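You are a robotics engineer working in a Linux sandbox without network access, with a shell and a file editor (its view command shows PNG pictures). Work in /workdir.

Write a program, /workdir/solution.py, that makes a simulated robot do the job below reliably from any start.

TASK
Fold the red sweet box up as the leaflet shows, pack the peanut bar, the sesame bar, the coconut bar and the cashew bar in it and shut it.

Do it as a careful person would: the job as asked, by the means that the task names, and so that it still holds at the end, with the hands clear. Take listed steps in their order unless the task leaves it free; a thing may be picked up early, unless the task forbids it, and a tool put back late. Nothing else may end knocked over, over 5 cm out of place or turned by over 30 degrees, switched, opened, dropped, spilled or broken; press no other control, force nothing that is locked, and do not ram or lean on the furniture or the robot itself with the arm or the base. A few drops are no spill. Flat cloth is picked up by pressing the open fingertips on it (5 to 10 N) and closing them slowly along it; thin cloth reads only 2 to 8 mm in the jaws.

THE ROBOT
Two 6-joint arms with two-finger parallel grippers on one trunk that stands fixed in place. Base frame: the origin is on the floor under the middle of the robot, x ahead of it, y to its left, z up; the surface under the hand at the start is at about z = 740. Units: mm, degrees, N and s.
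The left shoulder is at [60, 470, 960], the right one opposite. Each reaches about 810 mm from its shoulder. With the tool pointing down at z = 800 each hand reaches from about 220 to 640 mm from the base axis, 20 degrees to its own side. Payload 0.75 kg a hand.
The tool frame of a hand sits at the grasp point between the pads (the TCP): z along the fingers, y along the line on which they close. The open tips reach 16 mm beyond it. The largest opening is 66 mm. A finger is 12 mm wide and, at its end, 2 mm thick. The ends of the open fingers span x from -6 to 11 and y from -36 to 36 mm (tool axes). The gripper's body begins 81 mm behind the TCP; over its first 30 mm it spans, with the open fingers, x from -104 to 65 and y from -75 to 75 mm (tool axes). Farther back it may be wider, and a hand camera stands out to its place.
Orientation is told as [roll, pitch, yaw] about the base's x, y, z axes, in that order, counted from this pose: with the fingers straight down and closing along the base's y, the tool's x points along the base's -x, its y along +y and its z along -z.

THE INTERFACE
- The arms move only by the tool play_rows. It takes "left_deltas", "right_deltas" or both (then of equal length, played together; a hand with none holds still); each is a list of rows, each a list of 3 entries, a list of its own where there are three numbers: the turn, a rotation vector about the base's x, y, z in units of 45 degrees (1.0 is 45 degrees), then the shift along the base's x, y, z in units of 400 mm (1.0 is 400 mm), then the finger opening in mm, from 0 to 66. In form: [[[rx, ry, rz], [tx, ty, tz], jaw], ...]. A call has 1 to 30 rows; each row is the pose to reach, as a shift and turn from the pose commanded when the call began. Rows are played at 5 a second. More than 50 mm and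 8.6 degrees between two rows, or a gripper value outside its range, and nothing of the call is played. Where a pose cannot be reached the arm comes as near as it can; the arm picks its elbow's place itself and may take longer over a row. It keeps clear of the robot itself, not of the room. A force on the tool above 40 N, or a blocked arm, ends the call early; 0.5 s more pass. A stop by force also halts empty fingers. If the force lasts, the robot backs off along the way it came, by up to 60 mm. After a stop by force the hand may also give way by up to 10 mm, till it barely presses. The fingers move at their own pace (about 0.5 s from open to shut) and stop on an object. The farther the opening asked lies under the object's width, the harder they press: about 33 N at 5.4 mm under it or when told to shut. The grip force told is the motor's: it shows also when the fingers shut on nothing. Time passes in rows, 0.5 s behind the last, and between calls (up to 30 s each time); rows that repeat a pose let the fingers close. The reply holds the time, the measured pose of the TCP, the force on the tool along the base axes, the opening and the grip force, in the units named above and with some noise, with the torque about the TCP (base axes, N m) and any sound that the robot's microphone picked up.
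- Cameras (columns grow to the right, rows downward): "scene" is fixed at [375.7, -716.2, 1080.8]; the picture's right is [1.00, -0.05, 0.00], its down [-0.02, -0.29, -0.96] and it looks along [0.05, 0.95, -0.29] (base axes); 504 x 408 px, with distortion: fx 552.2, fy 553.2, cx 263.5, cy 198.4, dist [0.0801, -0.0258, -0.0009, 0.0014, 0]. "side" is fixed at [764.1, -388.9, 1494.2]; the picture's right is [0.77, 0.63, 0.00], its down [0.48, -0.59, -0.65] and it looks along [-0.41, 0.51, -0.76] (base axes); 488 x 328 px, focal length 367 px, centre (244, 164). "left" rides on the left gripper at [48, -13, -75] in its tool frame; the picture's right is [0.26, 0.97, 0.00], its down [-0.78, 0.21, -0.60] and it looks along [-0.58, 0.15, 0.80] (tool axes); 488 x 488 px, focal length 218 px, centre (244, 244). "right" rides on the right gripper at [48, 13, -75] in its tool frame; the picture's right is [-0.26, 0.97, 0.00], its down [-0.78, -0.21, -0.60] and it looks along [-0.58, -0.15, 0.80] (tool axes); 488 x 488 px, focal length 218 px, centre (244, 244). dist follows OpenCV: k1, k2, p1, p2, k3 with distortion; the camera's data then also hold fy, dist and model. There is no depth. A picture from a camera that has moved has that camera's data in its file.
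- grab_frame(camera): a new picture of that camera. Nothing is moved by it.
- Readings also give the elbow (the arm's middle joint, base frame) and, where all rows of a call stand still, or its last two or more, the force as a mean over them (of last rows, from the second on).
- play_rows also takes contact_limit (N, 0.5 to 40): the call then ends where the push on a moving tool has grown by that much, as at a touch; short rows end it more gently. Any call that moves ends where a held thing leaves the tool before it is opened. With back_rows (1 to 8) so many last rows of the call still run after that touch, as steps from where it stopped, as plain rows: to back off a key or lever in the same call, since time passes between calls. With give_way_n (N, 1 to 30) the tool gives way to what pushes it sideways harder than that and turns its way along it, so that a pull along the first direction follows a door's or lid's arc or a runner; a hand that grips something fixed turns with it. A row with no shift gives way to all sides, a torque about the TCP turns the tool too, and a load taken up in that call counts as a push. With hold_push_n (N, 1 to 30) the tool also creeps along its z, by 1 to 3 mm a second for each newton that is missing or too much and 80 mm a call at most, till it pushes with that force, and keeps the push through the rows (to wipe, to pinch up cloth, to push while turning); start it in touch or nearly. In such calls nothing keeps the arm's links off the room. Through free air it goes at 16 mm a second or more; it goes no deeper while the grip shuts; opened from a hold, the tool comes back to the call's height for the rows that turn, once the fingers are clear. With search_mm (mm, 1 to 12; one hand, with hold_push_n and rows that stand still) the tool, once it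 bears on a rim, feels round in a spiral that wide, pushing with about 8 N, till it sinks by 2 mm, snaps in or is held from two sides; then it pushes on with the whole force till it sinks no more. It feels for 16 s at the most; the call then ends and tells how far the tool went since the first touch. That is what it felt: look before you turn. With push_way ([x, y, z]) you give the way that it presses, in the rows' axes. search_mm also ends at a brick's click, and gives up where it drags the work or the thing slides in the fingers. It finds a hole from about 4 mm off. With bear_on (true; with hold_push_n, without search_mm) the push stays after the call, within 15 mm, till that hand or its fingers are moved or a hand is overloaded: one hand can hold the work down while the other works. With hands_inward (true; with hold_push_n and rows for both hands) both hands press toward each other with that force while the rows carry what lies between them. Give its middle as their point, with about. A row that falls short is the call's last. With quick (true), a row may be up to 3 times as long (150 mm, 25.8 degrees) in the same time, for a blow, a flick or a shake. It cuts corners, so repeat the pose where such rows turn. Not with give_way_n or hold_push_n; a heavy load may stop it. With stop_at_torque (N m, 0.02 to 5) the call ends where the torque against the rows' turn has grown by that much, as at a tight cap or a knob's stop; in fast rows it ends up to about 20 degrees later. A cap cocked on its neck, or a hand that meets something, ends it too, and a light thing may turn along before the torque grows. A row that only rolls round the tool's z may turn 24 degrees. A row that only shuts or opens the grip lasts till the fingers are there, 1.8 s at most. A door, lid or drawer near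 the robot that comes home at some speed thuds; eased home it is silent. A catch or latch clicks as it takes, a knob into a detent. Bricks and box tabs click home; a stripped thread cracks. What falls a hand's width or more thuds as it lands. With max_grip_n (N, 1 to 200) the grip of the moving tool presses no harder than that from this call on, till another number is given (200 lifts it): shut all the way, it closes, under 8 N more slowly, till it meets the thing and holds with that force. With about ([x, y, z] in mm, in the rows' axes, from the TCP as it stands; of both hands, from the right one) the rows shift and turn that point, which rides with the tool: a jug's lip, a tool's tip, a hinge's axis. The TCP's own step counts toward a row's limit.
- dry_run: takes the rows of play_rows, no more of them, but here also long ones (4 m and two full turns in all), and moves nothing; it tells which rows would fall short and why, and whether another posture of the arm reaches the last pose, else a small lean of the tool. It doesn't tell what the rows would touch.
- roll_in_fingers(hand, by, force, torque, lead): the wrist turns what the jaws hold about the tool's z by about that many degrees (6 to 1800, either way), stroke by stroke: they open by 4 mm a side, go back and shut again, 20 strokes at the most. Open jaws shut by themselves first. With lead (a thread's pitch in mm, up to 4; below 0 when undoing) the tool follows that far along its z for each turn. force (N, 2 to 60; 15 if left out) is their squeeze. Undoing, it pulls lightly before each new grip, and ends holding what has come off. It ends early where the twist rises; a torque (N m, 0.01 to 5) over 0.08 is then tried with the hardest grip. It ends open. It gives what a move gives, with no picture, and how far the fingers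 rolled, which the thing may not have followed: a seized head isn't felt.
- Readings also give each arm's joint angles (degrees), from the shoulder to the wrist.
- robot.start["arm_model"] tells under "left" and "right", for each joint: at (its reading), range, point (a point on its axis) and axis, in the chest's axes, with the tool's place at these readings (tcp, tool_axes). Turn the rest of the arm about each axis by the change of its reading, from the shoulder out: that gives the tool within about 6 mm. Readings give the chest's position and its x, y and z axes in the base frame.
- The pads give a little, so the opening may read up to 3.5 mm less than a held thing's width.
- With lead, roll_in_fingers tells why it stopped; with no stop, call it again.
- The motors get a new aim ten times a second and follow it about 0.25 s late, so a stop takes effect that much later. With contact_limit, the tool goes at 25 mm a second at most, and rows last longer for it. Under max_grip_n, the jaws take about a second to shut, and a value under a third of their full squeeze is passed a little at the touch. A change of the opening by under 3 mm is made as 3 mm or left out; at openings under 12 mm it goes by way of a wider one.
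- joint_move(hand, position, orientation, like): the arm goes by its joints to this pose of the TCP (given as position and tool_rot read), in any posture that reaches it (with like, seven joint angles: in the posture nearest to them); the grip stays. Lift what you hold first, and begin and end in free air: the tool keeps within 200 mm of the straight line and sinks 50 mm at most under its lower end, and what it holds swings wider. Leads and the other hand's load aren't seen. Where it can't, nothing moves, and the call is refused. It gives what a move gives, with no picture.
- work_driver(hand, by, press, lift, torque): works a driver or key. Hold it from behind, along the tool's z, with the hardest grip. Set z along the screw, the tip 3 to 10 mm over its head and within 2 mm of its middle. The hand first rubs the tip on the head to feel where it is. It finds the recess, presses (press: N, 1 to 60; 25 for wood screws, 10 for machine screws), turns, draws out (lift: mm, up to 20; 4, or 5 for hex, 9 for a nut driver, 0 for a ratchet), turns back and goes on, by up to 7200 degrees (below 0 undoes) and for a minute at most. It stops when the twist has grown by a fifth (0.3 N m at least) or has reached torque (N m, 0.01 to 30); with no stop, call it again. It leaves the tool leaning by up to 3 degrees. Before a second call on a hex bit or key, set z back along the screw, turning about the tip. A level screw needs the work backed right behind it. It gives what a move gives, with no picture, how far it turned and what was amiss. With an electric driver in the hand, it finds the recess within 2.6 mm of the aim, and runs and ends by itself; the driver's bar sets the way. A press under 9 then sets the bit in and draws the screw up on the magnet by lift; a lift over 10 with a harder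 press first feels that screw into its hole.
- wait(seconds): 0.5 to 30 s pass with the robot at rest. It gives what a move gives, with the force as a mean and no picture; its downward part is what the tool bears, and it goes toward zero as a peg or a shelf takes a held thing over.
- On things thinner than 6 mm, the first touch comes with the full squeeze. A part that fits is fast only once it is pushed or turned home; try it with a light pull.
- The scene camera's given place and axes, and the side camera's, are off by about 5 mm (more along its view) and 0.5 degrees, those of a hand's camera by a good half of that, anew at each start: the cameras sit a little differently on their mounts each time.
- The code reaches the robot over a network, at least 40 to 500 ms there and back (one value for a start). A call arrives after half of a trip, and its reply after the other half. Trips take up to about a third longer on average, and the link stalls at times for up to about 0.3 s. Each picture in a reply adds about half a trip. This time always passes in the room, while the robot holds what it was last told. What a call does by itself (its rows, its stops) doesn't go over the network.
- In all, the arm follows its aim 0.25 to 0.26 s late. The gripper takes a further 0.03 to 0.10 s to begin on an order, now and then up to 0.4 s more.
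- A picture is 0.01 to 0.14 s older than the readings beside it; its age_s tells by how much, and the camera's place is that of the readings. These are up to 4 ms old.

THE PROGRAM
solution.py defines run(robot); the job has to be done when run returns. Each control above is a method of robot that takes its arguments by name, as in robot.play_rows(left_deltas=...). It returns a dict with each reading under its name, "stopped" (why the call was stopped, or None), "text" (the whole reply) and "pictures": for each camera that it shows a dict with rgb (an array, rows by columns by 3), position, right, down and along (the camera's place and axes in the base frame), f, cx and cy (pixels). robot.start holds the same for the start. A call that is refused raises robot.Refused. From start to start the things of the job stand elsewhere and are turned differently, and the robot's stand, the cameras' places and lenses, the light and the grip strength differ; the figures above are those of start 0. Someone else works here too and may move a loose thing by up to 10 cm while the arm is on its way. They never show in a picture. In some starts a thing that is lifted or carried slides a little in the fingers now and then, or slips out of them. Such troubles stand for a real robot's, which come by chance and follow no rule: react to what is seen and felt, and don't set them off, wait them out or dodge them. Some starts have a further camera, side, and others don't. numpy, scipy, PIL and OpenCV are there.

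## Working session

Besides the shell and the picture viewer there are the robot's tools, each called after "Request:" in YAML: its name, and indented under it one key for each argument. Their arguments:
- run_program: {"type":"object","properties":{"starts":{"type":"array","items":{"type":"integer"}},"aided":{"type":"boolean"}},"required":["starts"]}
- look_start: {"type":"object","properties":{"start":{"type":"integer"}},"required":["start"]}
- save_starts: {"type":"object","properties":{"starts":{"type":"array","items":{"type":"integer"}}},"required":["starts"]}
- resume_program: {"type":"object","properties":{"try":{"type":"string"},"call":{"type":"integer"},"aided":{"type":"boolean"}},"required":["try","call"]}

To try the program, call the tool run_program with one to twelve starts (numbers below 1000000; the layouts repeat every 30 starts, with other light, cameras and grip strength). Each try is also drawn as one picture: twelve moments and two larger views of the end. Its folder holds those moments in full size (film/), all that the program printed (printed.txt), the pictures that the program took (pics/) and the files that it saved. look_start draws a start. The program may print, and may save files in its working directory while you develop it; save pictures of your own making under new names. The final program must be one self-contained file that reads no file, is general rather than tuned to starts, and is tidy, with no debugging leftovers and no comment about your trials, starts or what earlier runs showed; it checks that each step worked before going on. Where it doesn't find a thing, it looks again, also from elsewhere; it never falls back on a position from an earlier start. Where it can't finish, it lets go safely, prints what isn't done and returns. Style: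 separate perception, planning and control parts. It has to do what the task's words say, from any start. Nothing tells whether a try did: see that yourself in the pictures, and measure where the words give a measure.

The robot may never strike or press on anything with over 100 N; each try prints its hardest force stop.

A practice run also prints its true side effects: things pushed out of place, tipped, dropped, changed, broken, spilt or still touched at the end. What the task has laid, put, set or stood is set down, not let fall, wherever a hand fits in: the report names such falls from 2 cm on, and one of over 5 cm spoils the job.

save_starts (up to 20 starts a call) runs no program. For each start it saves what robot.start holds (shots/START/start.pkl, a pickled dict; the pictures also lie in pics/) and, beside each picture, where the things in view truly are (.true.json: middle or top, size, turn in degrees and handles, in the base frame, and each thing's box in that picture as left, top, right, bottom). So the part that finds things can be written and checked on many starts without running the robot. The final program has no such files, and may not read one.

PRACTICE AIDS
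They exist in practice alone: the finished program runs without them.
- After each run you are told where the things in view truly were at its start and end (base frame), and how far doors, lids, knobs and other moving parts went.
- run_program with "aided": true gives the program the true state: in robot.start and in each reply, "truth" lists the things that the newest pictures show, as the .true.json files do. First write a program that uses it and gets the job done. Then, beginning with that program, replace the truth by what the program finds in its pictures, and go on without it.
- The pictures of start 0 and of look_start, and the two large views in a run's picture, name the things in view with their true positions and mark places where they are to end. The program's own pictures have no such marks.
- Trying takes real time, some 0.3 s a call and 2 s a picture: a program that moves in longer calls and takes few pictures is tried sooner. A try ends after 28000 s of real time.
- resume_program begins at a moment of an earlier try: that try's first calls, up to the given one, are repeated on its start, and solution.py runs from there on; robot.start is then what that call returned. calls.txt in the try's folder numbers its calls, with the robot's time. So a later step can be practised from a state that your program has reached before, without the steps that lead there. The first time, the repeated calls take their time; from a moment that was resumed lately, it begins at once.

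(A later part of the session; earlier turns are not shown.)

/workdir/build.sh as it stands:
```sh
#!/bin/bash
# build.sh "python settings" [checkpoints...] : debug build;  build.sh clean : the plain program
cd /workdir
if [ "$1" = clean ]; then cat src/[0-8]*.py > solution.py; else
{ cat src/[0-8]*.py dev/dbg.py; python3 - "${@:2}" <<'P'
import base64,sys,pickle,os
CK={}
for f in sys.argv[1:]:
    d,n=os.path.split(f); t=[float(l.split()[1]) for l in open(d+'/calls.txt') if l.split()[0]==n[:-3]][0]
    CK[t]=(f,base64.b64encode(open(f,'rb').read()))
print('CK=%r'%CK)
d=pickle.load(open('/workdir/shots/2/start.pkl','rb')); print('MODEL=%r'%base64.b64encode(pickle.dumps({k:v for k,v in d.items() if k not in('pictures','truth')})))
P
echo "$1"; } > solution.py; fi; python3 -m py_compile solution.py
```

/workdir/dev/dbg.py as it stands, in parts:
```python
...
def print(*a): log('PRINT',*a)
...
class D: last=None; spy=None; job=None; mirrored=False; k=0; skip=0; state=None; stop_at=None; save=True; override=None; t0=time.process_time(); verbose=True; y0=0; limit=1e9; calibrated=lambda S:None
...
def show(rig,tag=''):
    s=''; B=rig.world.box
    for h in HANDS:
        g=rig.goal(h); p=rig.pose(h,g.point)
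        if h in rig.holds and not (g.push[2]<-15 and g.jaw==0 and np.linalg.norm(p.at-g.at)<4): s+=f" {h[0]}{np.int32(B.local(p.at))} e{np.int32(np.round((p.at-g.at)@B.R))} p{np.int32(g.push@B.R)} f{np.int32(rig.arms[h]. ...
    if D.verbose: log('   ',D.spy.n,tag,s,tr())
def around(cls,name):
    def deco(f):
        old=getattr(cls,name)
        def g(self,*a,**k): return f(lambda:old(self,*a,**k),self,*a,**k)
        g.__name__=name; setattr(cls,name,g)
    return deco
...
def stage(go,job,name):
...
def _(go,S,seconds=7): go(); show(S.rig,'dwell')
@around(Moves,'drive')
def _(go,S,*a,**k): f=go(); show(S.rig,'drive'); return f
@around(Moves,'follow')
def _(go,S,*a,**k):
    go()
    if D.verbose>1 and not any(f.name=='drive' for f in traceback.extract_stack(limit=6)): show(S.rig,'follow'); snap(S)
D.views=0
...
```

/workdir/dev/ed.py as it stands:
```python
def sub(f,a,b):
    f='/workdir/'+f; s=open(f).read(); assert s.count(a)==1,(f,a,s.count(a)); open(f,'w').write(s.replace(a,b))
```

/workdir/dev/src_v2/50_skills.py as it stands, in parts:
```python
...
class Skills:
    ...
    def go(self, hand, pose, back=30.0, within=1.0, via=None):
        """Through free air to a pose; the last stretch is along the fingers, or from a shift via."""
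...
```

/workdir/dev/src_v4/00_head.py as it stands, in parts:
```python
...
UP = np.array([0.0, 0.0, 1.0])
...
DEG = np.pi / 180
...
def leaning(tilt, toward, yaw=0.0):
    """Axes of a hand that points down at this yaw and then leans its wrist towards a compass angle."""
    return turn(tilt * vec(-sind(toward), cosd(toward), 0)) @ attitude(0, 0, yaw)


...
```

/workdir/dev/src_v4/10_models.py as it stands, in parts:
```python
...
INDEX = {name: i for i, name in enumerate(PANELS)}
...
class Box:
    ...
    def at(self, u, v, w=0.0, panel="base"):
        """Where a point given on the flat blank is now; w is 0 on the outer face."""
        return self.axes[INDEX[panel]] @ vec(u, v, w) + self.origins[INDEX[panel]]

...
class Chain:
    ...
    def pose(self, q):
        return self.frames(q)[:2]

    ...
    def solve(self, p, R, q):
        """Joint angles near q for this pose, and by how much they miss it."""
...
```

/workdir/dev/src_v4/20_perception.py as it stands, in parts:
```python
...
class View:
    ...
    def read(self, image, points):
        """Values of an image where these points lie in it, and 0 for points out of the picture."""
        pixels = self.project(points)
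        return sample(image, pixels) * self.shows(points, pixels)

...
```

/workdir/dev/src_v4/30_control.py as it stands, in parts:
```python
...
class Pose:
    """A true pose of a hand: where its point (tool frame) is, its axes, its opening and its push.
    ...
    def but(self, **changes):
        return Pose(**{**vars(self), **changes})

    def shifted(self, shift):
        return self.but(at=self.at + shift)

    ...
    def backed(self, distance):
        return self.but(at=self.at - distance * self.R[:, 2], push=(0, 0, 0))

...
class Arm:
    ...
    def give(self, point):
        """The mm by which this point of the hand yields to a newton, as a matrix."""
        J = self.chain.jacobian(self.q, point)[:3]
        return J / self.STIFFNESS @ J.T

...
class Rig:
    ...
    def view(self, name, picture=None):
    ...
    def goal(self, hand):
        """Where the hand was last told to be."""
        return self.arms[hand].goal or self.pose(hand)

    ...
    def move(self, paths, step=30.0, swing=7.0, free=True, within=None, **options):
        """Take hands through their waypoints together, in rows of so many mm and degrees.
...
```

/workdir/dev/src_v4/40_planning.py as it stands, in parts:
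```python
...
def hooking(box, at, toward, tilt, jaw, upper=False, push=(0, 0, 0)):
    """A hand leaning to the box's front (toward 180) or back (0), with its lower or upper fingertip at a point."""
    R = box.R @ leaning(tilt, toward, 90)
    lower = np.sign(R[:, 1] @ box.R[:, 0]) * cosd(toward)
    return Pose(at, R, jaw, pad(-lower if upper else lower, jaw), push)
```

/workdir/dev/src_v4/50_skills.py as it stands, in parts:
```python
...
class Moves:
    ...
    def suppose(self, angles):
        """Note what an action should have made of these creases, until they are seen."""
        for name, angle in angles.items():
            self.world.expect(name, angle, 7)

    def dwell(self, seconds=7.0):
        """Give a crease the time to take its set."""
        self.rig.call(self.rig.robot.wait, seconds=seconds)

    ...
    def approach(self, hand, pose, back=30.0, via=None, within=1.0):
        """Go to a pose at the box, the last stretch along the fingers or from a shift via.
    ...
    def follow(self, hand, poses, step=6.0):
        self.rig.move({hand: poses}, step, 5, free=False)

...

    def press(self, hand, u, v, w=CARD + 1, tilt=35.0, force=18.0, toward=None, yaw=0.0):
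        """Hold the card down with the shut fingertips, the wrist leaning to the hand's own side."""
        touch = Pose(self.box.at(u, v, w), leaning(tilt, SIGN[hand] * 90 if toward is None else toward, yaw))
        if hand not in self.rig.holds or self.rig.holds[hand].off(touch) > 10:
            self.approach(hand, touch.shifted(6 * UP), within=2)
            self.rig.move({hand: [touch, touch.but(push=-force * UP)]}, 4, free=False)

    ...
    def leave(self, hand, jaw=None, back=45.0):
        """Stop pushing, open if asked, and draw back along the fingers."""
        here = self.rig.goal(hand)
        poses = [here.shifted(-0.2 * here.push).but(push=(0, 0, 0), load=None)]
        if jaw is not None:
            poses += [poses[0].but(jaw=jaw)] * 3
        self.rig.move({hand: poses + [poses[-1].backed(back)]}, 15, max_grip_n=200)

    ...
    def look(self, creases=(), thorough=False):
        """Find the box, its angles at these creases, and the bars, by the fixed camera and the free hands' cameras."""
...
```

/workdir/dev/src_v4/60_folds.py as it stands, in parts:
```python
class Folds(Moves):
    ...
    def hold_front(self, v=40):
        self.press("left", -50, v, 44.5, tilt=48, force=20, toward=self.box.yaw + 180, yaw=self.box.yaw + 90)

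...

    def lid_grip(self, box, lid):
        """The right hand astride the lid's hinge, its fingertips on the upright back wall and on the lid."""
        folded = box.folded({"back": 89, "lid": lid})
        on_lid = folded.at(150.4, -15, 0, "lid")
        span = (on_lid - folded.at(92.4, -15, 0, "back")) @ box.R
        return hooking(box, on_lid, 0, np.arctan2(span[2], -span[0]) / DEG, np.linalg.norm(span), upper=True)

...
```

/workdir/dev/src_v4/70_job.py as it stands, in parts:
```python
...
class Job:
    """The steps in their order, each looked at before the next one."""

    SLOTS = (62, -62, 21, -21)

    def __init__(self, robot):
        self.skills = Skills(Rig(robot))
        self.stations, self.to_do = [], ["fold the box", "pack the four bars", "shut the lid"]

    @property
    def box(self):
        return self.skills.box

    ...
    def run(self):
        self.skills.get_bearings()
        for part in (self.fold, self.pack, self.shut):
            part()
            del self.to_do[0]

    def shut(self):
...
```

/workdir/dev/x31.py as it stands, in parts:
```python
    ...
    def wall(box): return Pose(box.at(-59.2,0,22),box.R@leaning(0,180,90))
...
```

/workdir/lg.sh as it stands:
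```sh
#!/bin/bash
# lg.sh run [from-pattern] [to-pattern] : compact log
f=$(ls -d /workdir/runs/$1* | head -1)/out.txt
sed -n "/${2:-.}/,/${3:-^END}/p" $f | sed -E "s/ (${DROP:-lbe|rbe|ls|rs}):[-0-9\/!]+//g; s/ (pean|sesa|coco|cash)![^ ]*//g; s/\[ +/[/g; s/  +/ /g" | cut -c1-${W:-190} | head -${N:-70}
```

View /workdir/tmp/see.png

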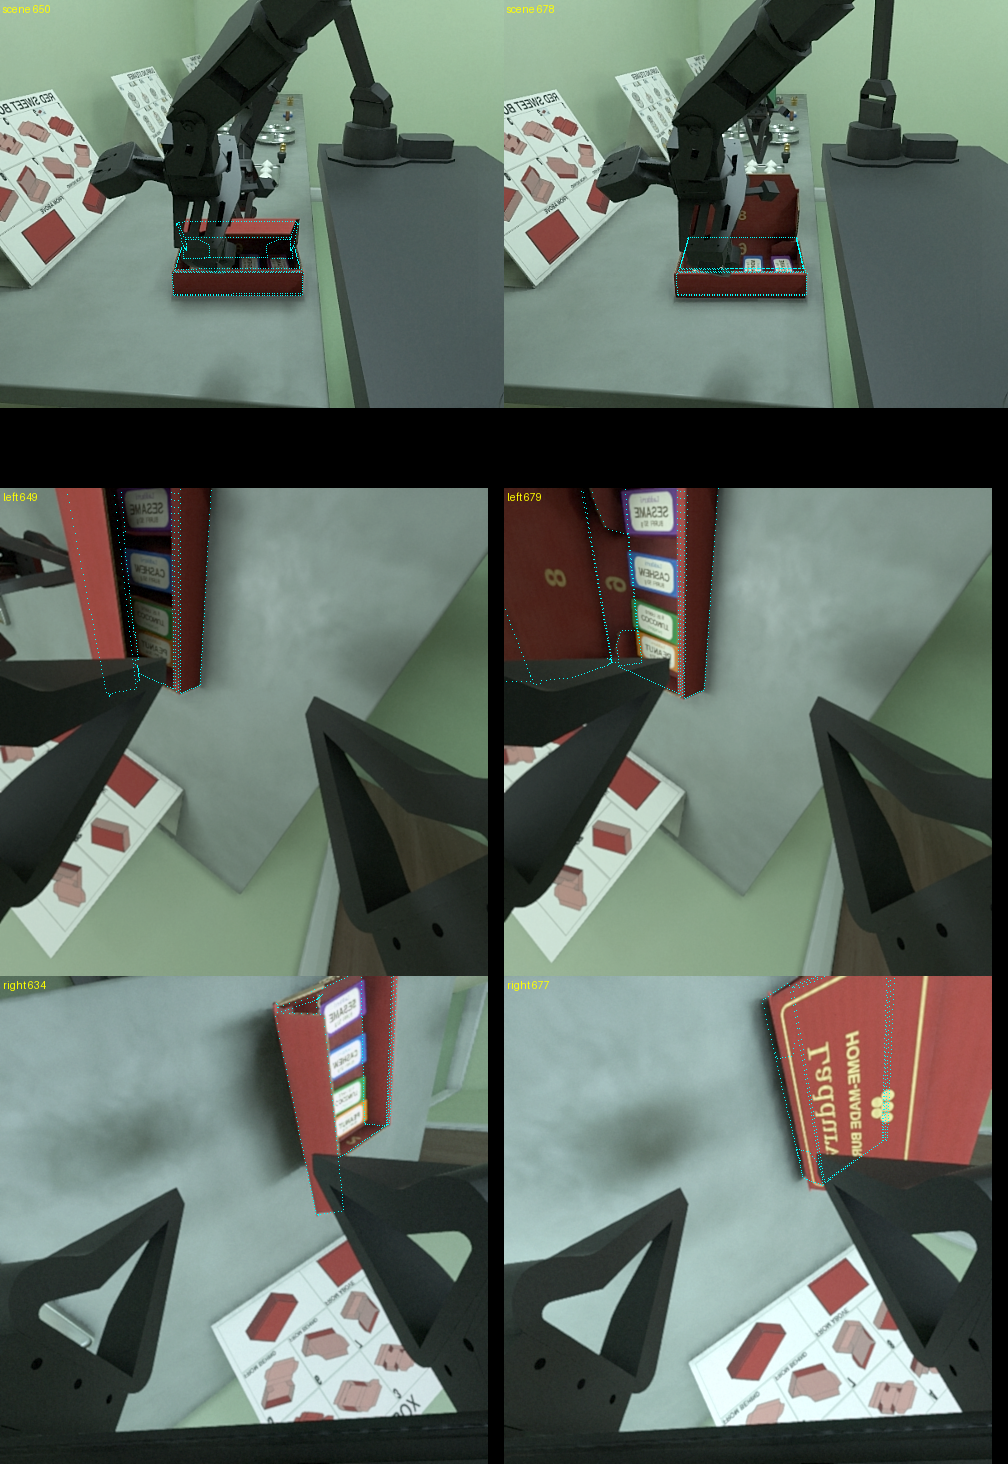

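```bash
cd /workdir && ./build.sh "D.override=9; D.verbose=1; D.limit=1400; D.trace=('shut_lid',); D.cams=('scene','left')" runs/049_start21/635.ck && python3 - <<'E'
import pickle,numpy as np
np.set_printoptions(precision=1,suppress=True,linewidth=200)
f=open('runs/049_start21/calls.pkl','rb'); L=[]
while True:
    try: L.append(pickle.load(f))
    except EOFError: break
for r in L:
    if 650<=r['n']<=669: print(r['n'],r['hands'],r['stopped'],r['arms']['left']['force'],r['arms']['right']['force'],r['arms']['right']['gap'])
E
```

```text
651 ['left'] None [ 0.5 -1.1 -1.7] [-2.9 -2.6  5.5] 55.4
652 ['left'] None [ 1.3 -1.1 -1.4] [-2.9 -2.4  5.2] 55.4
653 ['left'] None [ 3.3 -2.6 -3.6] [-1.8 -3.2  6.2] 55.4
654 ['left'] None [-2.1  0.6  0. ] [-0.9 -2.1  6. ] 55.4
655 ['left', 'right'] None [-3.8  8.2  4.8] [10.3  4.5 -6.9] 55.1
656 ['left', 'right'] None [-5.7  9.   5.7] [ 7.7  2.1 -8.5] 55.4
657 ['left', 'right'] None [0.5 2.6 4.9] [ 2.  -5.9 -6.3] 55.4
658 ['left', 'right'] None [2.  1.3 4.8] [-3.9 -9.9  4.6] 55.1
659 ['left', 'right'] None [1.2 1.8 4.3] [ -7.  -12.5   5.5] 52.9
660 ['left', 'right'] None [1.7 0.1 2.9] [ -8.1 -13.1   6.8] 51.8
661 ['left', 'right'] None [  8.3  -7.3 -13.4] [ -8.6 -13.8  11.3] 51.8
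662 ['left', 'right'] None [ 5.6 -4.  -6.8] [-4.4 -5.2  5.5] 52.6
663 ['left'] None [ 0.6  0.1 -0.4] [-3.3 -3.7  4.9] 52.2
664 ['left', 'right'] None [ 1.2 -0.7  7.4] [-6.8 -8.2  3.7] 49.7
665 ['left', 'right'] None [-0.6  1.5  9.6] [-5.6 -6.2  2.7] 49.3
666 ['left', 'right'] None [-0.7  1.2  9.7] [-4.7 -5.6  3. ] 49.3
667 ['left', 'right'] None [-4.1  6.5 14.7] [-4.4 -5.9  2. ] 49.3
668 ['left'] None [-3.9  5.1 14.1] [-4.1 -4.8  2.1] 49.3
669 [] None [-3.5  6.  13.9] [-3.  -4.   3.2] 49.3
```

Request:
resume_program:
  try: "049_start21"
  call: 635
  aided: true

```text
start 21: the program ran to its end; ended at 1284 s after 0 calls; force stops 0; side effects: none; picture: runs/050_start21/film.png
truly, at the start (base frame, mm): red sweet box middle [370.0, 122.0, 741.0], turned -96.0 degrees; peanut bar middle [362.0, 367.0, 748.0], turned 115.0 degrees; red sweet box inside top [371.0, 122.0, 743.0], turned -96.0 degrees; sesame bar middle [544.0, 317.0, 748.0], turned 98.0 degrees; coconut bar middle [533.0, -137.0, 748.0], turned -133.0 degrees; cashew bar middle [328.0, -146.0, 748.0], turned 170.0 degrees; yellow dumpling middle [436.0, 512.0, 759.0], turned 123.0 degrees; yellow dumpling middle [493.0, 513.0, 759.0], turned 42.0 degrees; red sweet box right side middle [358.0, 1.0, 741.0], turned to 0.0 degrees (shut 90.0, open 0.0); white dumpling middle [378.0, 514.0, 759.0], turned 52.0 degrees; red sweet box right front ear middle [273.0, 9.0, 741.0], turned to -0.0 degrees (shut 90.0, open 0.0); red sweet box right back ear middle [440.0, -7.0, 741.0], turned to 0.0 degrees (shut 90.0, open 0.0); white dumpling middle [320.0, 512.0, 759.0], turned -51.0 degrees; yellow dumpling middle [436.0, 571.0, 759.0], turned -157.0 degrees; yellow dumpling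 middle [494.0, 570.0, 759.0], turned -42.0 degrees; red sweet box left back ear middle [464.0, 236.0, 741.0], turned to 0.0 degrees (shut 90.0, open 0.0)
truly, at the end (base frame, mm): red sweet box middle [335.0, 0.0, 741.0], turned -6.0 degrees; peanut bar middle [402.0, -4.0, 751.0], turned 85.0 degrees; red sweet box inside top [335.0, 2.0, 743.0], turned -6.0 degrees; sesame bar middle [268.0, 10.0, 751.0], turned 81.0 degrees; coconut bar middle [363.0, 1.0, 751.0], turned -93.0 degrees; cashew bar middle [315.0, 3.0, 751.0], turned 84.0 degrees; red sweet box lid flap middle [353.0, 166.0, 867.0], turned to 60.5 degrees (shut 90.0, open 0.0); red sweet box lid middle [349.0, 133.0, 809.0], turned to 10.0 degrees (shut 90.0, open 0.0); red sweet box left lid wing middle [252.0, 134.0, 821.0], turned to 93.3 degrees (shut 90.0, open 0.0); red sweet box wall top middle [328.0, -59.0, 783.0], turned to 87.7 degrees (shut 90.0, open 0.0); red sweet box front wall middle [328.0, -63.0, 762.0], turned to 89.3 degrees (shut 90.0, open 0.0); red sweet box right lid wing middle [442.0, 114.0, 821.0], turned to 97.9 degrees (shut 90.0, open 0.0); red sweet box inner wall middle [329.0, -56.0, 763.0], turned to 91.3 degrees (shut 90.0, open 0.0); red sweet box right front ear middle [404.0, -67.0, 762.0], turned to 89.5 degrees (shut 90.0, open 0.0); red sweet box back wall middle [343.0, 78.0, 754.0], turned to 37.7 degrees (shut 90.0, open 0.0); red sweet box left back ear middle [263.0, 69.0, 762.0], turned to 84.5 degrees (shut 90.0, open 0.0)
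truly, parts that move: red sweet box right side turns from 90 (shut) to 0 (open) degrees: 0 at the start, 0 to 89.7 on the way, 88.9 at the end; red sweet box right front ear turns from 90 (shut) to 0 (open) degrees: -0 at the start, -0 to 91 on the way, 89.5 at the end; red sweet box right back ear turns from 90 (shut) to 0 (open) degrees: 0 at the start, 0 to 89.2 on the way, 83.8 at the end; red sweet box left back ear turns from 90 (shut) to 0 (open) degrees: 0 at the start, 0 to 85.6 on the way, 84.5 at the end; red sweet box back wall turns from 90 (shut) to 0 (open) degrees: 0 at the start, -0.2 to 87 on the way, 37.7 at the end; red sweet box front wall turns from 90 (shut) to 0 (open) degrees: 49.2 at the start, 48.9 to 90.7 on the way, 89.3 at the end; red sweet box inner wall turns from 90 (shut) to 0 (open) degrees: 68.9 at the start, 68.9 to 135.1 on the way, 91.3 at the end; red sweet box wall top turns from 90 (shut) to 0 (open) degrees: 1.1 at the start, 1.1 to 94 on the way, 87.7 at the end
```

```bash
cd /workdir && ls runs | tail -3; ls runs/050_start21; cat runs/050_start21/out.txt runs/050_start21/printed.txt | cut -c1-200 | head -40
```

```text
048_start21
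049_start21
050_start21
calls.txt
film
film.png
out.txt
pics
printed.txt
solution.py
resumed at 1283.7 with runs/049_start21/635.ck 1283.7
mirrored True
Traceback (most recent call last):
  File "solution.py", line 2388, in run
    job=Job(Mirror(robot) if d['mirrored'] else robot); apply_state(job,D.state); job.run(); log('DONE')
                                                                                  ~~~~~~~^^
  File "solution.py", line 2201, in run
    del self.to_do[0]
        ~~~~~~~~~~^^^
IndexError: list assignment index out of range

END n=635 t=1284 cpu=1
```

```bash
cd /workdir && python3 - <<'E'
exec(open('dev/ed.py').read())
sub('src/70_job.py',"""        for part in (self.fold, self.pack, self.shut):
            part()
            del self.to_do[0]
""","""        for k, part in enumerate((self.fold, self.pack, self.shut)):
            self.to_do = self.PARTS[k:]
            part()
""")
sub('src/70_job.py',"""    SLOTS = (62, -62, 21, -21)
""","""    PARTS = ("fold the box", "pack the four bars", "shut the lid")
    SLOTS = (62, -62, 21, -21)
""")
sub('src/70_job.py',"""[], ["fold the box", "pack the four bars", "shut the lid"]""","[], self.PARTS")
E
./build.sh "D.override=9; D.verbose=1; D.limit=1362; D.trace=('shut_lid',); D.cams=('scene','left')" runs/049_start21/635.ck
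```

```text
(no output)
```

Request:
resume_program:
  try: "049_start21"
  call: 635
  aided: true

```text
start 21: the program ran to its end; ended at 1365 s after 86 calls; force stops 0; side effects: none; picture: runs/051_start21/film.png
truly, at the start (base frame, mm): red sweet box middle [370.0, 122.0, 741.0], turned -96.0 degrees; peanut bar middle [362.0, 367.0, 748.0], turned 115.0 degrees; red sweet box inside top [371.0, 122.0, 743.0], turned -96.0 degrees; sesame bar middle [544.0, 317.0, 748.0], turned 98.0 degrees; coconut bar middle [533.0, -137.0, 748.0], turned -133.0 degrees; cashew bar middle [328.0, -146.0, 748.0], turned 170.0 degrees; yellow dumpling middle [436.0, 512.0, 759.0], turned 123.0 degrees; yellow dumpling middle [493.0, 513.0, 759.0], turned 42.0 degrees; red sweet box right side middle [358.0, 1.0, 741.0], turned to 0.0 degrees (shut 90.0, open 0.0); white dumpling middle [378.0, 514.0, 759.0], turned 52.0 degrees; red sweet box right front ear middle [273.0, 9.0, 741.0], turned to -0.0 degrees (shut 90.0, open 0.0); red sweet box right back ear middle [440.0, -7.0, 741.0], turned to 0.0 degrees (shut 90.0, open 0.0); white dumpling middle [320.0, 512.0, 759.0], turned -51.0 degrees; yellow dumpling middle [436.0, 571.0, 759.0], turned -157.0 degrees; yellow dumpling middle [494.0, 570.0, 759.0], turned -42.0 degrees; red sweet box left back ear middle [464.0, 236.0, 741.0], turned to 0.0 degrees (shut 90.0, open 0.0)
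truly, at the end (base frame, mm): red sweet box middle [333.0, -4.0, 741.0], turned -6.0 degrees; peanut bar middle [400.0, -8.0, 751.0], turned 86.0 degrees; red sweet box inside top [333.0, -3.0, 743.0], turned -6.0 degrees; sesame bar middle [267.0, 5.0, 751.0], turned 81.0 degrees; coconut bar middle [361.0, -2.0, 751.0], turned -93.0 degrees; cashew bar middle [314.0, -1.0, 751.0], turned 84.0 degrees; red sweet box wall top middle [327.0, -64.0, 783.0], turned to 88.2 degrees (shut 90.0, open 0.0); red sweet box inner wall middle [328.0, -60.0, 763.0], turned to 90.8 degrees (shut 90.0, open 0.0); red sweet box front wall middle [327.0, -67.0, 762.0], turned to 89.3 degrees (shut 90.0, open 0.0); red sweet box lid flap middle [328.0, -55.0, 760.0], turned to 83.4 degrees (shut 90.0, open 0.0); red sweet box back wall middle [339.0, 59.0, 762.0], turned to 87.2 degrees (shut 90.0, open 0.0); red sweet box lid middle [334.0, 3.0, 779.0], turned to 96.1 degrees (shut 90.0, open 0.0); red sweet box left back ear middle [261.0, 62.0, 762.0], turned to 89.3 degrees (shut 90.0, open 0.0); red sweet box right back ear middle [417.0, 47.0, 762.0], turned to 89.3 degrees (shut 90.0, open 0.0); red sweet box left lid wing middle [238.0, 10.0, 764.0], turned to 92.8 degrees (shut 90.0, open 0.0); red sweet box left side middle [232.0, 5.0, 762.0], turned to 89.8 degrees (shut 90.0, open 0.0)
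truly, parts that move: red sweet box right side turns from 90 (shut) to 0 (open) degrees: 0 at the start, 0 to 89.1 on the way, 89.1 at the end; red sweet box right front ear turns from 90 (shut) to 0 (open) degrees: -0 at the start, -0 to -0 on the way, -0 at the end; red sweet box right back ear turns from 90 (shut) to 0 (open) degrees: 0 at the start, 0 to 90.1 on the way, 89.3 at the end; red sweet box left back ear turns from 90 (shut) to 0 (open) degrees: 0 at the start, 0 to 90.1 on the way, 89.3 at the end; red sweet box lid flap turns from 90 (shut) to 0 (open) degrees: 60.5 at the start, 60.4 to 120.6 on the way, 83.4 at the end; red sweet box lid turns from 90 (shut) to 0 (open) degrees: 10 at the start, 10 to 96.1 on the way, 96.1 at the end; red sweet box left lid wing turns from 90 (shut) to 0 (open) degrees: 93.3 at the start, 92.8 to 93.3 on the way, 92.8 at the end; red sweet box wall top turns from 90 (shut) to 0 (open) degrees: 87.7 at the start, 87.7 to 89.5 on the way, 88.2 at the end
```

```bash
cd /workdir && N=60 W=220 DROP="lbe|rbe|ls|rs|lfe|rfe|front|top|inner" ./lg.sh 051 "shut_lid"
```

```text
=== 17 shut_lid n=635 t=1284 cpu=0
635 >> shut_lid 0
 638 move back:38 lid:10 flap:60 box(335,-0,-84)
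 645 move back:38 flap:60 lw:98 box(335,-0,-84)
 648 move back:38 flap:60 lw:98 box(335,-0,-84)
 654 move back:38 lid:10 flap:60 lw:98 rw:93 box(335,-0,-84)
 657 move r[24 -10 74] e[-1 4 4] p[0 0 0] f[6 -6 7] g55 back:91 lid:51 flap:60 lw:98 box(335,-0,-84)
 658 dwell r[24 -10 73] e[-1 4 3] p[0 0 0] f[3 -3 6] g55 back:91 lid:51 flap:60 lw:98 box(335,-0,-84)
 661 move r[23 -11 73] e[-2 4 3] p[0 0 0] f[3 -2 5] g55 back:91 lid:51 flap:60 lw:98 rw:93 box(334,1,-83)
665 look m268 back:94/91 lid:48/52 flap:56/60 lw:104/98! rw:99/93 box(339,0,-83)/(334,1,-83) pean? sesa? coco? cash?
 669 move r[24 -10 72] e[-2 4 2] p[0 0 0] f[2 -1 5] g55 back:91 lid:52 flap:60 lw:98 rw:93 box(334,1,-83)
 672 move l[-47 -1 102] e[0 -2 -2] p[2 0 -1] f[-8 -3 5] g0 r[24 -10 72] e[-1 4 2] p[-3 0 0] f[5 -4 4] g55 back:91 lid:53 flap:71 lw:98 rw:93 box(334,1,-83)
 675 move l[-43 -1 94] e[0 -2 -2] p[3 0 -3] f[-10 -4 5] g0 r[23 -11 71] e[-2 3 1] p[-5 0 0] f[7 -3 4] g55 back:91 lid:54 flap:92 rw:93 box(334,1,-83)
 678 move l[-41 -2 76] e[1 -3 -4] p[5 0 -3] f[-10 -4 5] g0 r[21 -12 69] e[-2 2 2] p[-7 0 0] f[6 0 -5] g55 back:91 lid:57 flap:114 lw:98 rw:93 box(334,1,-83)
 681 move l[-43 -3 62] e[3 -3 -1] p[6 0 -2] f[-1 1 5] g0 r[16 -13 66] e[-4 2 5] p[-7 0 0] f[12 -5 5] g55 back:91 lid:64 flap:119 lw:98 rw:93 box(334,2,-84)
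 684 move l[-45 -3 52] e[3 -4 -1] p[6 0 -2] f[0 1 4] g0 r[13 -14 61] e[-5 1 6] p[-7 0 0] f[11 -7 4] g53 back:91 lid:69 flap:121 lw:98 rw:93 box(333,3,-84)
 687 move l[-48 -3 46] e[2 -4 -1] p[5 0 -1] f[0 0 2] g0 r[11 -14 58] e[-6 1 7] p[-6 0 0] f[12 -8 7] g52 back:91 lid:73 flap:117 rw:93 box(333,4,-84)
 690 move l[-52 -1 46] e[0 -1 -3] p[2 0 0] f[6 5 -10] g0 r[11 -14 55] e[-6 1 7] p[-3 0 0] f[8 -7 6] g52 back:90 lid:78 flap:110 rw:93 box(333,4,-84)
 693 move l[-78 0 74] e[1 1 1] p[0 0 0] f[8 4 -8] g0 r[13 -14 51] e[-3 1 4] p[0 0 0] f[8 -8 4] g53 back:86 lid:86 flap:90 rw:93 box(333,4,-84)
 696 move r[13 -14 51] e[-3 1 4] p[0 0 0] f[6 -8 4] g52 back:86 lid:86 flap:90 rw:93 box(333,4,-84)
 699 move l[-45 0 54] e[-1 -1 -4] p[0 0 -2] f[1 0 4] g0 r[13 -13 49] e[-3 1 4] p[0 0 0] f[9 -7 3] g50 back:86 lid:89 flap:89 rw:93 box(333,4,-84)
 702 move l[-45 0 48] e[-1 -1 -4] p[0 0 -2] f[0 0 5] g0 r[13 -14 46] e[-3 1 1] p[0 0 0] f[6 -6 2] g49 back:87 lid:92 flap:87 rw:93 box(333,4,-84)
 705 move l[-45 -1 42] e[-2 -1 -4] p[0 0 -2] f[-1 0 4] g0 r[14 -14 46] e[-2 0 1] p[0 0 0] f[7 -7 2] g49 back:87 lid:94 flap:85 rw:93 box(333,4,-84)
 708 move l[-45 -1 39] e[-2 -1 -3] p[0 0 -2] f[-1 0 6] g0 r[14 -14 46] e[-2 0 1] p[0 0 0] f[6 -7 2] g49 back:87 lid:96 flap:84 rw:93 box(333,4,-84)
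 711 move l[-45 -1 39] e[-2 -1 -4] p[0 0 -2] f[-1 0 5] g0 r[13 -14 46] e[-2 1 1] p[0 0 0] f[6 -6 2] g49 back:87 lid:96 flap:84 rw:93 box(333,4,-84)
 714 move l[-45 -1 39] e[-2 -1 -4] p[0 0 0] f[-2 0 4] g0 r[13 -14 46] e[-2 1 1] p[0 0 0] f[6 -6 1] g49 back:87 lid:96 flap:83 rw:93 box(333,4,-84)
 717 move l[-44 -1 39] e[-1 -1 -3] p[0 0 1] f[0 2 1] g0 r[13 -14 46] e[-3 1 1] p[0 0 0] f[4 -5 1] g49 back:87 lid:96 flap:83 rw:93 box(333,4,-84)
 720 move l[-43 0 40] e[0 -1 -3] p[0 0 3] f[1 2 0] g0 r[13 -14 46] e[-3 1 1] p[0 0 0] f[6 -5 2] g49 back:87 lid:96 flap:83 rw:93 box(333,4,-84)
 720 drive l[-43 0 40] e[0 -1 -3] p[0 0 3] f[1 2 0] g0 r[13 -14 46] e[-3 1 1] p[0 0 0] f[6 -5 2] g49 back:87 lid:96 flap:83 rw:93 box(333,4,-84)
 721 dwell l[-43 0 40] e[0 -1 -2] p[0 0 3] f[0 1 -1] g0 r[13 -13 46] e[-3 1 1] p[0 0 0] f[3 -4 2] g49 back:87 lid:96 flap:83 rw:93 box(333,4,-84)
STOPPED as planned
END n=721 t=1364 cpu=4
```

```bash
cd /workdir && ls dev; grep -l updates.pkl dev/*.py; cat dev/upd.py 2>/dev/null | head -60; grep -n "drive(" src/*.py
```

```text
an1.py
an10.py
an11.py
an12.py
an13.py
an14.py
an15.py
an16.py
an17.py
an18.py
an19.py
an2.py
an20.py
an21.py
an22.py
an3.py
an4.py
an5.py
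an6.py
an7.py
an8.py
an9.py
base.py
dbg.py
dbg_v1.py
e1.py
e2.py
e3.py
ed.py
fake.py
fake_v1.py
fsum.py
kin.py
m1.py
m2.py
m3.py
model.py
old_skills.py
ortho.py
ortho2.py
p1.py
p2.py
p3.py
plot.py
render.py
see.py
src_v1
src_v2
src_v3
src_v4
t1.py
t2.py
t3.py
t4.py
t5.py
t6.py
t7.py
t8.py
util.py
x1.py
x10.py
x11.py
x12.py
x13.py
x14.py
x15.py
x16.py
x17.py
x18.py
x19.py
x2.py
x20.py
x21.py
x22.py
x23.py
x24.py
x25.py
x26.py
x27.py
x28.py
x29.py
x3.py
x30.py
x31.py
x4.py
x5.py
x6.py
x7.py
x8.py
x9.py
dev/dbg.py
src/50_skills.py:67:    def drive(self, hand, pose, ways, force, most=15.0):
src/60_folds.py:164:            force = self.drive("left", under(front, 10), along, force + along)
src/60_folds.py:194:                force = self.drive("left", under(front, tilt), along, force + along)
src/60_folds.py:200:                force = self.drive("left", grip(curl), [along, UP], force + forward * along + up * UP)
src/60_folds.py:290:            force = self.drive("right", grip(angle), across, force, most=12)
src/60_folds.py:362:        self.drive("left", top, UP, -3 * UP, most=12)
```

```bash
cd /workdir && python3 - <<'E'
exec(open('dev/ed.py').read())
s=open('src/50_skills.py').read()
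a=s.index("    def drive(self"); b=s.index("    def press(self")
s=s[:a]+'''    def drive_hands(self, poses, ways, forces, most=15.0):
        """Go to poses against creases, adding to the force where a hand lags along these ways; returns the forces."""
        rig, ways, forces = self.rig, np.atleast_2d(ways), dict(forces)
        for _ in range(4):
            rig.move({hand: [pose.but(push=pose.push + forces[hand])] * 2 for hand, pose in poses.items()}, 4, 5, free=False)
            lags = {hand: ways @ (pose.at - rig.pose(hand, pose.point).at) for hand, pose in poses.items()}
            for hand, lag in lags.items():
                force = forces[hand] + 0.9 * np.linalg.solve(ways @ rig.arms[hand].give(poses[hand].at) @ ways.T, lag) @ ways
                forces[hand] = force * min(1, most / (np.linalg.norm(force) + 1e-6))
            if max(map(np.linalg.norm, lags.values())) < 2:
                break
        return forces

    def drive(self, hand, pose, ways, force, most=15.0):
        return self.drive_hands({hand: pose}, ways, {hand: force}, most)[hand]

'''+s[b:]
open('src/50_skills.py','w').write(s)
s=open('src/60_folds.py').read()
a=s.index("    def lid_grip(self")
s=s[:a]+'''    def lid_grip(self, box, slope, back=86):
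        """The right hand astride the lid's hinge, its fingertips on the back wall and on the lid; a level lid has slope 90."""
        folded = box.folded({"back": back, "lid": slope - back + 90})
        on_lid = folded.at(150.4, -15, 0, "lid")
        span = (on_lid - folded.at(93.4, -15, 0, "back")) @ box.R
        return hooking(box, on_lid, 0, np.arctan2(span[2], -span[0]) / DEG, np.linalg.norm(span), upper=True)

    def lower_lid(self):
        """Push the back wall upright by the lid, and bring the lid half down; the right hand keeps it there."""
        self.hold_front()
        box = self.box
        along, outside = box.R[:, 0], -box.axes[INDEX["lid"]][:, 2]

        def touch(back, lid, reach, tilt, jaw=0):
            return hooking(box, box.folded({"back": back, "lid": lid}).at(103.4 + reach, -15, 0, "lid"), 0, tilt, jaw, upper=True)

        stages = [(60, 8, 82, 68), (82, 12, 66, 58), (86, 30, 54, 52, 20), (86, 46, 48, 48, 45)]
        slope = box["back"] + box["lid"]
        reach, tilt = (np.interp(slope, (50, 68, 94, 116), values) for values in ((88, 82, 66, 54), (76, 68, 58, 52)))
        self.approach("right", touch(box["back"], box["lid"], reach, tilt).shifted(10 * outside), back=40)
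        self.follow("right", [touch(*stage).shifted(2 * along * (stage[0] < 86)) for stage in stages if sum(stage[:2]) > slope + 8],
                    step=10)
        force = self.drive("right", self.lid_grip(box, 55), [along, UP], -2 * along - 3 * UP)
        self.suppose({"back": 86, "lid": 59})
        self.dwell(4)
        self.leave("left", back=60)
        return force

    def tuck_flap(self, force, more):
        """Bend the flap in with the left fingertip while the lid comes down, till it is behind the front wall."""
        rig, box = self.rig, self.box
        along, ways, fold = box.R[:, 0], [box.R[:, 0], UP], 107 + 4 * more

        def guide(slope, flap, reach=18):
            folded = box.folded({"back": 86, "lid": slope + 4, "flap": flap})
            return Pose(folded.at(218.9 + reach, 0, -1, "flap"), box.R @ leaning(48, 180, 90))

        slope, flap = box["back"] + box["lid"] - 90, box["flap"]
        self.approach("left", guide(slope, flap).shifted(-6 * box.axes[INDEX["flap"]][:, 2]), back=35)
        forces = {"left": np.zeros(3), "right": force}
        for slope, flap, added in ((58, 82, 5), (62, fold - 5, 4), (68, fold, 2), (74, fold, 0), (79, fold - 4, 0)):
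            forces = {"left": forces["left"] + added * along, "right": forces["right"] - 0.7 * added * along}
            forces = self.drive_hands({"left": guide(slope, flap), "right": self.lid_grip(box, slope)}, ways, forces, most=18)
        out = rig.goal("left").but(push=(0, 0, 0)).shifted(-14 * along)
        rig.move({"left": [out, out.backed(30)], "right": self.lid_grip(box, 81).but(push=force)}, 7, free=False)
        self.suppose({"back": 86, "lid": 85, "flap": 92})
        self.leave("left")

    def shut_lid(self, more):
        """Lower the lid, tuck the flap in and press the lid home."""
        rig = self.rig
        force = self.lower_lid()
        self.look(("lid", "flap"))
        self.tuck_flap(force, more)
        self.look(("lid", "flap"))
        box = self.box
        top = Pose(box.at(-42, 0, 72), box.R @ leaning(40, 180, 90))
        self.approach("left", top)
        for height in (60, 54, 49, 45):
            top = top.but(at=box.at(-42, 0, height))
            rig.move({"left": top, "right": self.lid_grip(box, 88, 89).but(push=force)}, 4, free=False)
        self.drive("left", top, UP, -UP, most=12)
        self.dwell()
        self.suppose({"back": 90, "lid": 90, "flap": 89})
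        self.leave("right", jaw=min(66, rig.goal("right").jaw + 6))
        self.leave("left")
'''
open('src/60_folds.py','w').write(s)
sub('dev/dbg.py',"""@around(Moves,'drive')
def _(go,S,*a,**k): f=go(); show(S.rig,'drive'); return f""","""@around(Moves,'drive_hands')
def _(go,S,*a,**k):
    n=D.spy.n; f=go(); n=D.spy.n-n
    if any(x.name in D.snap for x in traceback.extract_stack()):
        for c in D.cams: S.rig.view(c)
    show(S.rig,f'drive{n}'); return f""")
sub('dev/dbg.py',"if D.verbose>1 and not any(f.name=='drive' for f in traceback.extract_stack(limit=6)):","if D.verbose>1:")
E
cat dev/fake.py | head -120
```

```text
"""python3 dev/fake.py starts [render] [v] [stop=k]: the whole program on a kinematic stand-in"""
exec(open('/workdir/dev/util.py').read())
import builtins
exec(compile(open('/workdir/dev/dbg.py').read(),'dbg','exec')); exec(open('/workdir/dev/render.py').read())
def log(*a): builtins.print(*[f'{x:.1f}' if isinstance(x,float) else x for x in a],flush=True)
CK=None; D.save=False; D.verbose=False; RENDER='render' in sys.argv
for a in sys.argv:
    if a.startswith('stop='): D.stop_at=int(a[5:])
Arm.give=lambda *a:2*np.eye(3); Arm.WEIGHT=0; Arm.FRICTION=np.zeros(6); Arm.STIFFNESS=np.ones(6)*1e9; Arm.learn=lambda *a:None
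def mirror_box(b):
    s=b.state.copy(); s[[1,3,5]]*=-1
    return Box(s).folded({swap(n):b[n] for n in list(PANELS)[1:]})
def mirror_bar(b): return Bar(*FLIP*b.p,-b.yaw)
class Fake:
    class Refused(Exception): pass
    def __init__(s,n):
        d,s.ch,_,T=start_views(n); s.d=d; s.rows=0; s.t=0; s.pics=0; rng=np.random.default_rng(n); b=T['red sweet box']
        s.W=World(s.ch)
        if RENDER: s.W.x[:42]=rng.normal(size=42)*np.sqrt(np.diag(s.W.cov))[:42]*float(os.environ.get("ERR",1))
        s.box=FLAT.moved(b['centre'][0]-3,b['centre'][1],wrap(b['yaw']+90)); s.bars={k:Bar(*T[k]['centre'][:2],TABLE,T[k]['yaw']) for k in HUES}
        s.y0=s.box.p[1]; s.q={h:c.at.copy() for h,c in s.ch.items()}; s.cmd={h:c.pose(c.at) for h,c in s.ch.items()}; s.gap={h:66. for h in HANDS}; s.held={}
        s.start={**d,**s.reply()}
        s.start['pictures']={c:s.picture(c) for c in ('scene',*HANDS)} if RENDER else d['pictures']
    def reply(s):
        r=dict(stopped=None,text='time_s',time_s=s.t,pictures={})
        for h in HANDS:
            p,R=s.ch[h].pose(s.q[h]); r.update({h+'_position':list(p),h+'_tool_rot':list(Rotation.from_matrix(R@DOWNWARD.T).as_euler('xyz',degrees=True)),h+'_force':[0,0,0],h+'_torque':[0,0,0],h+'_joint angles':list(np.insert(s.q[h],2,0)),h+'_finger_gap':s.gap[h],h+'_gripper_force':0})
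        r['truth']=[dict(name=n,now=s.box[n]) for n in list(PANELS)[1:]]+[dict(name='red sweet box',centre=s.box.p,yaw=s.box.yaw-90)]+[dict(name=n,centre=b.p,yaw=b.yaw) for n,b in s.bars.items()]
        return r
    def picture(s,c):
        s.pics+=1; told=hand_pic(c,*s.ch[c].pose(s.q[c])) if c in HANDS else s.d['pictures'][c]
        if not RENDER: return dict(told,rgb=np.zeros((16,16,3),np.uint8))
        v=View(c,told); v.q=s.q.get(c); s.W.place(v)
        parts=[p for h in HANDS for p in s.W.parts(h,s.q[h],s.gap[h])[:2 if h==c else None]]
        return dict(told,rgb=render(dict(told,position=v.eye,right=v.R[:,0],down=v.R[:,1],along=v.R[:,2]),s.box,s.bars,parts)['rgb'])
    def grab_frame(s,camera): s.t+=.4; return dict(s.reply(),pictures={camera:s.picture(camera)})
    def wait(s,seconds): s.t+=seconds; return s.reply()
    def play_rows(s,max_grip_n=None,**a):
        n={len(v) for v in a.values()}; assert len(n)==1 and 0<max(n)<=30,n; s.rows+=max(n); s.t+=max(n)/5+.9; json.dumps(a)
        for h in HANDS:
            p0,R0=pp,Rp=s.cmd[h]
            for r,t,j in a.get(h+'_deltas',[]):
                p,R=p0+400*vec(*t),turn(45*vec(*r))@R0; s.q[h],miss=s.ch[h].solve(p,R,s.q[h]); assert 0<=j<=66,j; assert miss<4,miss
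                assert np.linalg.norm(p-pp)<49.5 and np.linalg.norm(turn_of(R@Rp.T))<8.55
                pp,Rp=s.cmd[h]=p,R; P,A=s.W.tool(h,s.q[h])
                if h not in s.held and j<BAR[1]<s.gap[h]:
                    for k,b in s.bars.items():
                        if np.linalg.norm(P+A@TIP-b.p-7*UP)<14: s.held[h]=k,(b.p-P)@A,A.T@b.R
                if h in s.held:
                    k,o,M=s.held[h]; M=A@M; b=s.bars[k]=Bar(*P+A@o,np.arctan2(M[1,0],M[0,0])/DEG)
                    if j>BAR[1]+3: del s.held[h]; log('   laid',k,b.p,round(b.yaw),'in box',s.box.local(b.p)); b.p[2]=TABLE+CARD*(abs(s.box.local(b.p)[:2])<(60,100)).all()
                s.gap[h]=33 if h in s.held else j
        return s.reply()
def mine(): return mirror_box(F.box) if D.mirrored else F.box
def set_mine(b): F.box=mirror_box(b) if D.mirrored else b
def my_bars(): return {n:mirror_bar(b) if D.mirrored else Bar(*b.p,b.yaw) for n,b in F.bars.items()}
@around(Moves,'suppose')
def _(go,S,angles): go(); set_mine(mine().folded({n:a+(np.random.normal()*1.5 if RENDER and a<80 else 0) for n,a in angles.items()}))
@around(World,'assume')
def _(go,W,box,names=(),shift=5):
    go()
    if traceback.extract_stack(limit=4)[-3].name in('drag','carry'): set_mine(mine().moved(*box.state[[0,1,5]]))
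@around(Rig,'_play')
def _(go,rig,rows,free,options): check_rows(rig,rows,free); return go()
def calibrated(S):
    out=[]
    for h in HANDS:
        H=OTHER[h] if D.mirrored else h; f=FLIP if D.mirrored else 1
        for P in (Pose(S.box.at(0,0,0),leaning(40,SIGN[h]*90)),Pose(S.box.at(0,SIGN[h]*100,20),leaning(0,0,90))):
            q=posture(S.world,h,P)
            if q is not None: p,R=F.W.tool(H,q); out.append(np.round(mine().local(f*(p+R@TIP))-S.box.local(P.at),1))
    log('  tip errors',*out)
D.calibrated=calibrated
if not RENDER:
    def oracle(W,*a,**k): W.x[W.PART['box']]=mine().state; D.matches=99; return 99
    World.update=World.absorb=oracle
    def displaced(*a): return None
    def search_place(b,v): return b
    World.align=lambda *a:None
    def find_blank(views): return [mine() if D.job else F.box]
    def find_bar(views,name,near=None,least=0): return my_bars()[name]
    def bare_table(views,P,middle):
        END={0:275,1:275,3:275,4:325,5:325,6:227,7:275,8:275,9:227,10:380,11:275,12:325,13:325,14:375,15:325,16:275,17:430,18:275,19:227,20:380,21:275,22:430,23:325,24:227,25:325,26:325,27:325,28:227,29:325,2:380}
        NEAR={17:258,5:231,6:225,7:220,11:222,12:225,13:225}; y=P[...,1]*(-1 if D.mirrored else 1)
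        b=mine(); ok=(y>-END[n%30])&(y<750-END[n%30])&(P[...,0]>NEAR.get(n%30,208))&(P[...,0]<600)
        return ok&(cKDTree(np.vstack([b.rim(),patch(-140,240,-85,85)@b.R.T+b.p]+[x.outline() for x in my_bars().values()])).query(P)[0]>9)
    if 'v' not in sys.argv: compare=lambda *a:None
for n in map(int,sys.argv[1].split(',')):
    log('######## start',n); D.k=0; D.job=None; D.mirrored=False; D.t0=time.process_time(); F=Fake(n); run(F); log('rows',F.rows,'pictures',F.pics)
```

```bash
cd /workdir && timeout 300 python3 dev/fake.py 21 | sed -n '/shut_lid/,$p' | cut -c1-200; cat > tmp/exp.py <<'E'
D.override=0; D.verbose=1; D.limit=1500; D.snap=('shut_lid',); D.cams=('scene','left')
@around(Job,'shut')
def _(go,job):
    go(); job.skills.dwell(30); job.skills.look(('back','lid'),True)
E
./build.sh "$(cat tmp/exp.py)" runs/049_start21/635.ck
```

```text
=== 17 shut_lid  n=531 t=1169 cpu=22
531 >> shut_lid 0
PRINT The box is folded, packed and shut.
END n=573 t=1251 cpu=23
rows 3574 pictures 195
```

Request:
resume_program:
  try: "049_start21"
  call: 635
  aided: true

```text
start 21: the program ran to its end; ended at 1428 s after 77 calls; force stops 0; side effects: none; picture: runs/052_start21/film.png
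truly, at the start (base frame, mm): red sweet box middle [370.0, 122.0, 741.0], turned -96.0 degrees; peanut bar middle [362.0, 367.0, 748.0], turned 115.0 degrees; red sweet box inside top [371.0, 122.0, 743.0], turned -96.0 degrees; sesame bar middle [544.0, 317.0, 748.0], turned 98.0 degrees; coconut bar middle [533.0, -137.0, 748.0], turned -133.0 degrees; cashew bar middle [328.0, -146.0, 748.0], turned 170.0 degrees; yellow dumpling middle [436.0, 512.0, 759.0], turned 123.0 degrees; yellow dumpling middle [493.0, 513.0, 759.0], turned 42.0 degrees; red sweet box right side middle [358.0, 1.0, 741.0], turned to 0.0 degrees (shut 90.0, open 0.0); white dumpling middle [378.0, 514.0, 759.0], turned 52.0 degrees; red sweet box right front ear middle [273.0, 9.0, 741.0], turned to -0.0 degrees (shut 90.0, open 0.0); red sweet box right back ear middle [440.0, -7.0, 741.0], turned to 0.0 degrees (shut 90.0, open 0.0); white dumpling middle [320.0, 512.0, 759.0], turned -51.0 degrees; yellow dumpling middle [436.0, 571.0, 759.0], turned -157.0 degrees; yellow dumpling middle [494.0, 570.0, 759.0], turned -42.0 degrees; red sweet box left back ear middle [464.0, 236.0, 741.0], turned to 0.0 degrees (shut 90.0, open 0.0)
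truly, at the end (base frame, mm): red sweet box middle [334.0, -1.0, 741.0], turned -6.0 degrees; peanut bar middle [401.0, -5.0, 751.0], turned 85.0 degrees; red sweet box inside top [334.0, 1.0, 743.0], turned -6.0 degrees; sesame bar middle [268.0, 9.0, 751.0], turned 81.0 degrees; coconut bar middle [362.0, 1.0, 751.0], turned -93.0 degrees; cashew bar middle [315.0, 2.0, 751.0], turned 83.0 degrees; red sweet box wall top middle [327.0, -60.0, 783.0], turned to 87.7 degrees (shut 90.0, open 0.0); red sweet box back wall middle [341.0, 62.0, 762.0], turned to 87.5 degrees (shut 90.0, open 0.0); red sweet box front wall middle [327.0, -64.0, 762.0], turned to 89.3 degrees (shut 90.0, open 0.0); red sweet box left back ear middle [263.0, 67.0, 762.0], turned to 89.3 degrees (shut 90.0, open 0.0); red sweet box inner wall middle [328.0, -56.0, 763.0], turned to 91.3 degrees (shut 90.0, open 0.0); red sweet box lid flap middle [328.0, -52.0, 761.0], turned to 84.4 degrees (shut 90.0, open 0.0); red sweet box right back ear middle [418.0, 49.0, 762.0], turned to 89.7 degrees (shut 90.0, open 0.0); red sweet box lid middle [335.0, 6.0, 780.0], turned to 95.2 degrees (shut 90.0, open 0.0); red sweet box left lid wing middle [239.0, 14.0, 765.0], turned to 92.5 degrees (shut 90.0, open 0.0); red sweet box left side middle [233.0, 10.0, 762.0], turned to 89.6 degrees (shut 90.0, open 0.0)
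truly, parts that move: red sweet box right side turns from 90 (shut) to 0 (open) degrees: 0 at the start, 0 to 89.6 on the way, 89.6 at the end; red sweet box right front ear turns from 90 (shut) to 0 (open) degrees: -0 at the start, -0 to -0 on the way, -0 at the end; red sweet box right back ear turns from 90 (shut) to 0 (open) degrees: 0 at the start, 0 to 90.1 on the way, 89.7 at the end; red sweet box left back ear turns from 90 (shut) to 0 (open) degrees: 0 at the start, 0 to 90.1 on the way, 89.3 at the end; red sweet box lid flap turns from 90 (shut) to 0 (open) degrees: 60.5 at the start, 60.4 to 107.4 on the way, 84.4 at the end; red sweet box lid turns from 90 (shut) to 0 (open) degrees: 10 at the start, 10 to 95.2 on the way, 95.2 at the end; red sweet box left lid wing turns from 90 (shut) to 0 (open) degrees: 93.3 at the start, 92.5 to 93.3 on the way, 92.5 at the end; red sweet box wall top turns from 90 (shut) to 0 (open) degrees: 87.7 at the start, 87.7 to 88 on the way, 87.7 at the end
```

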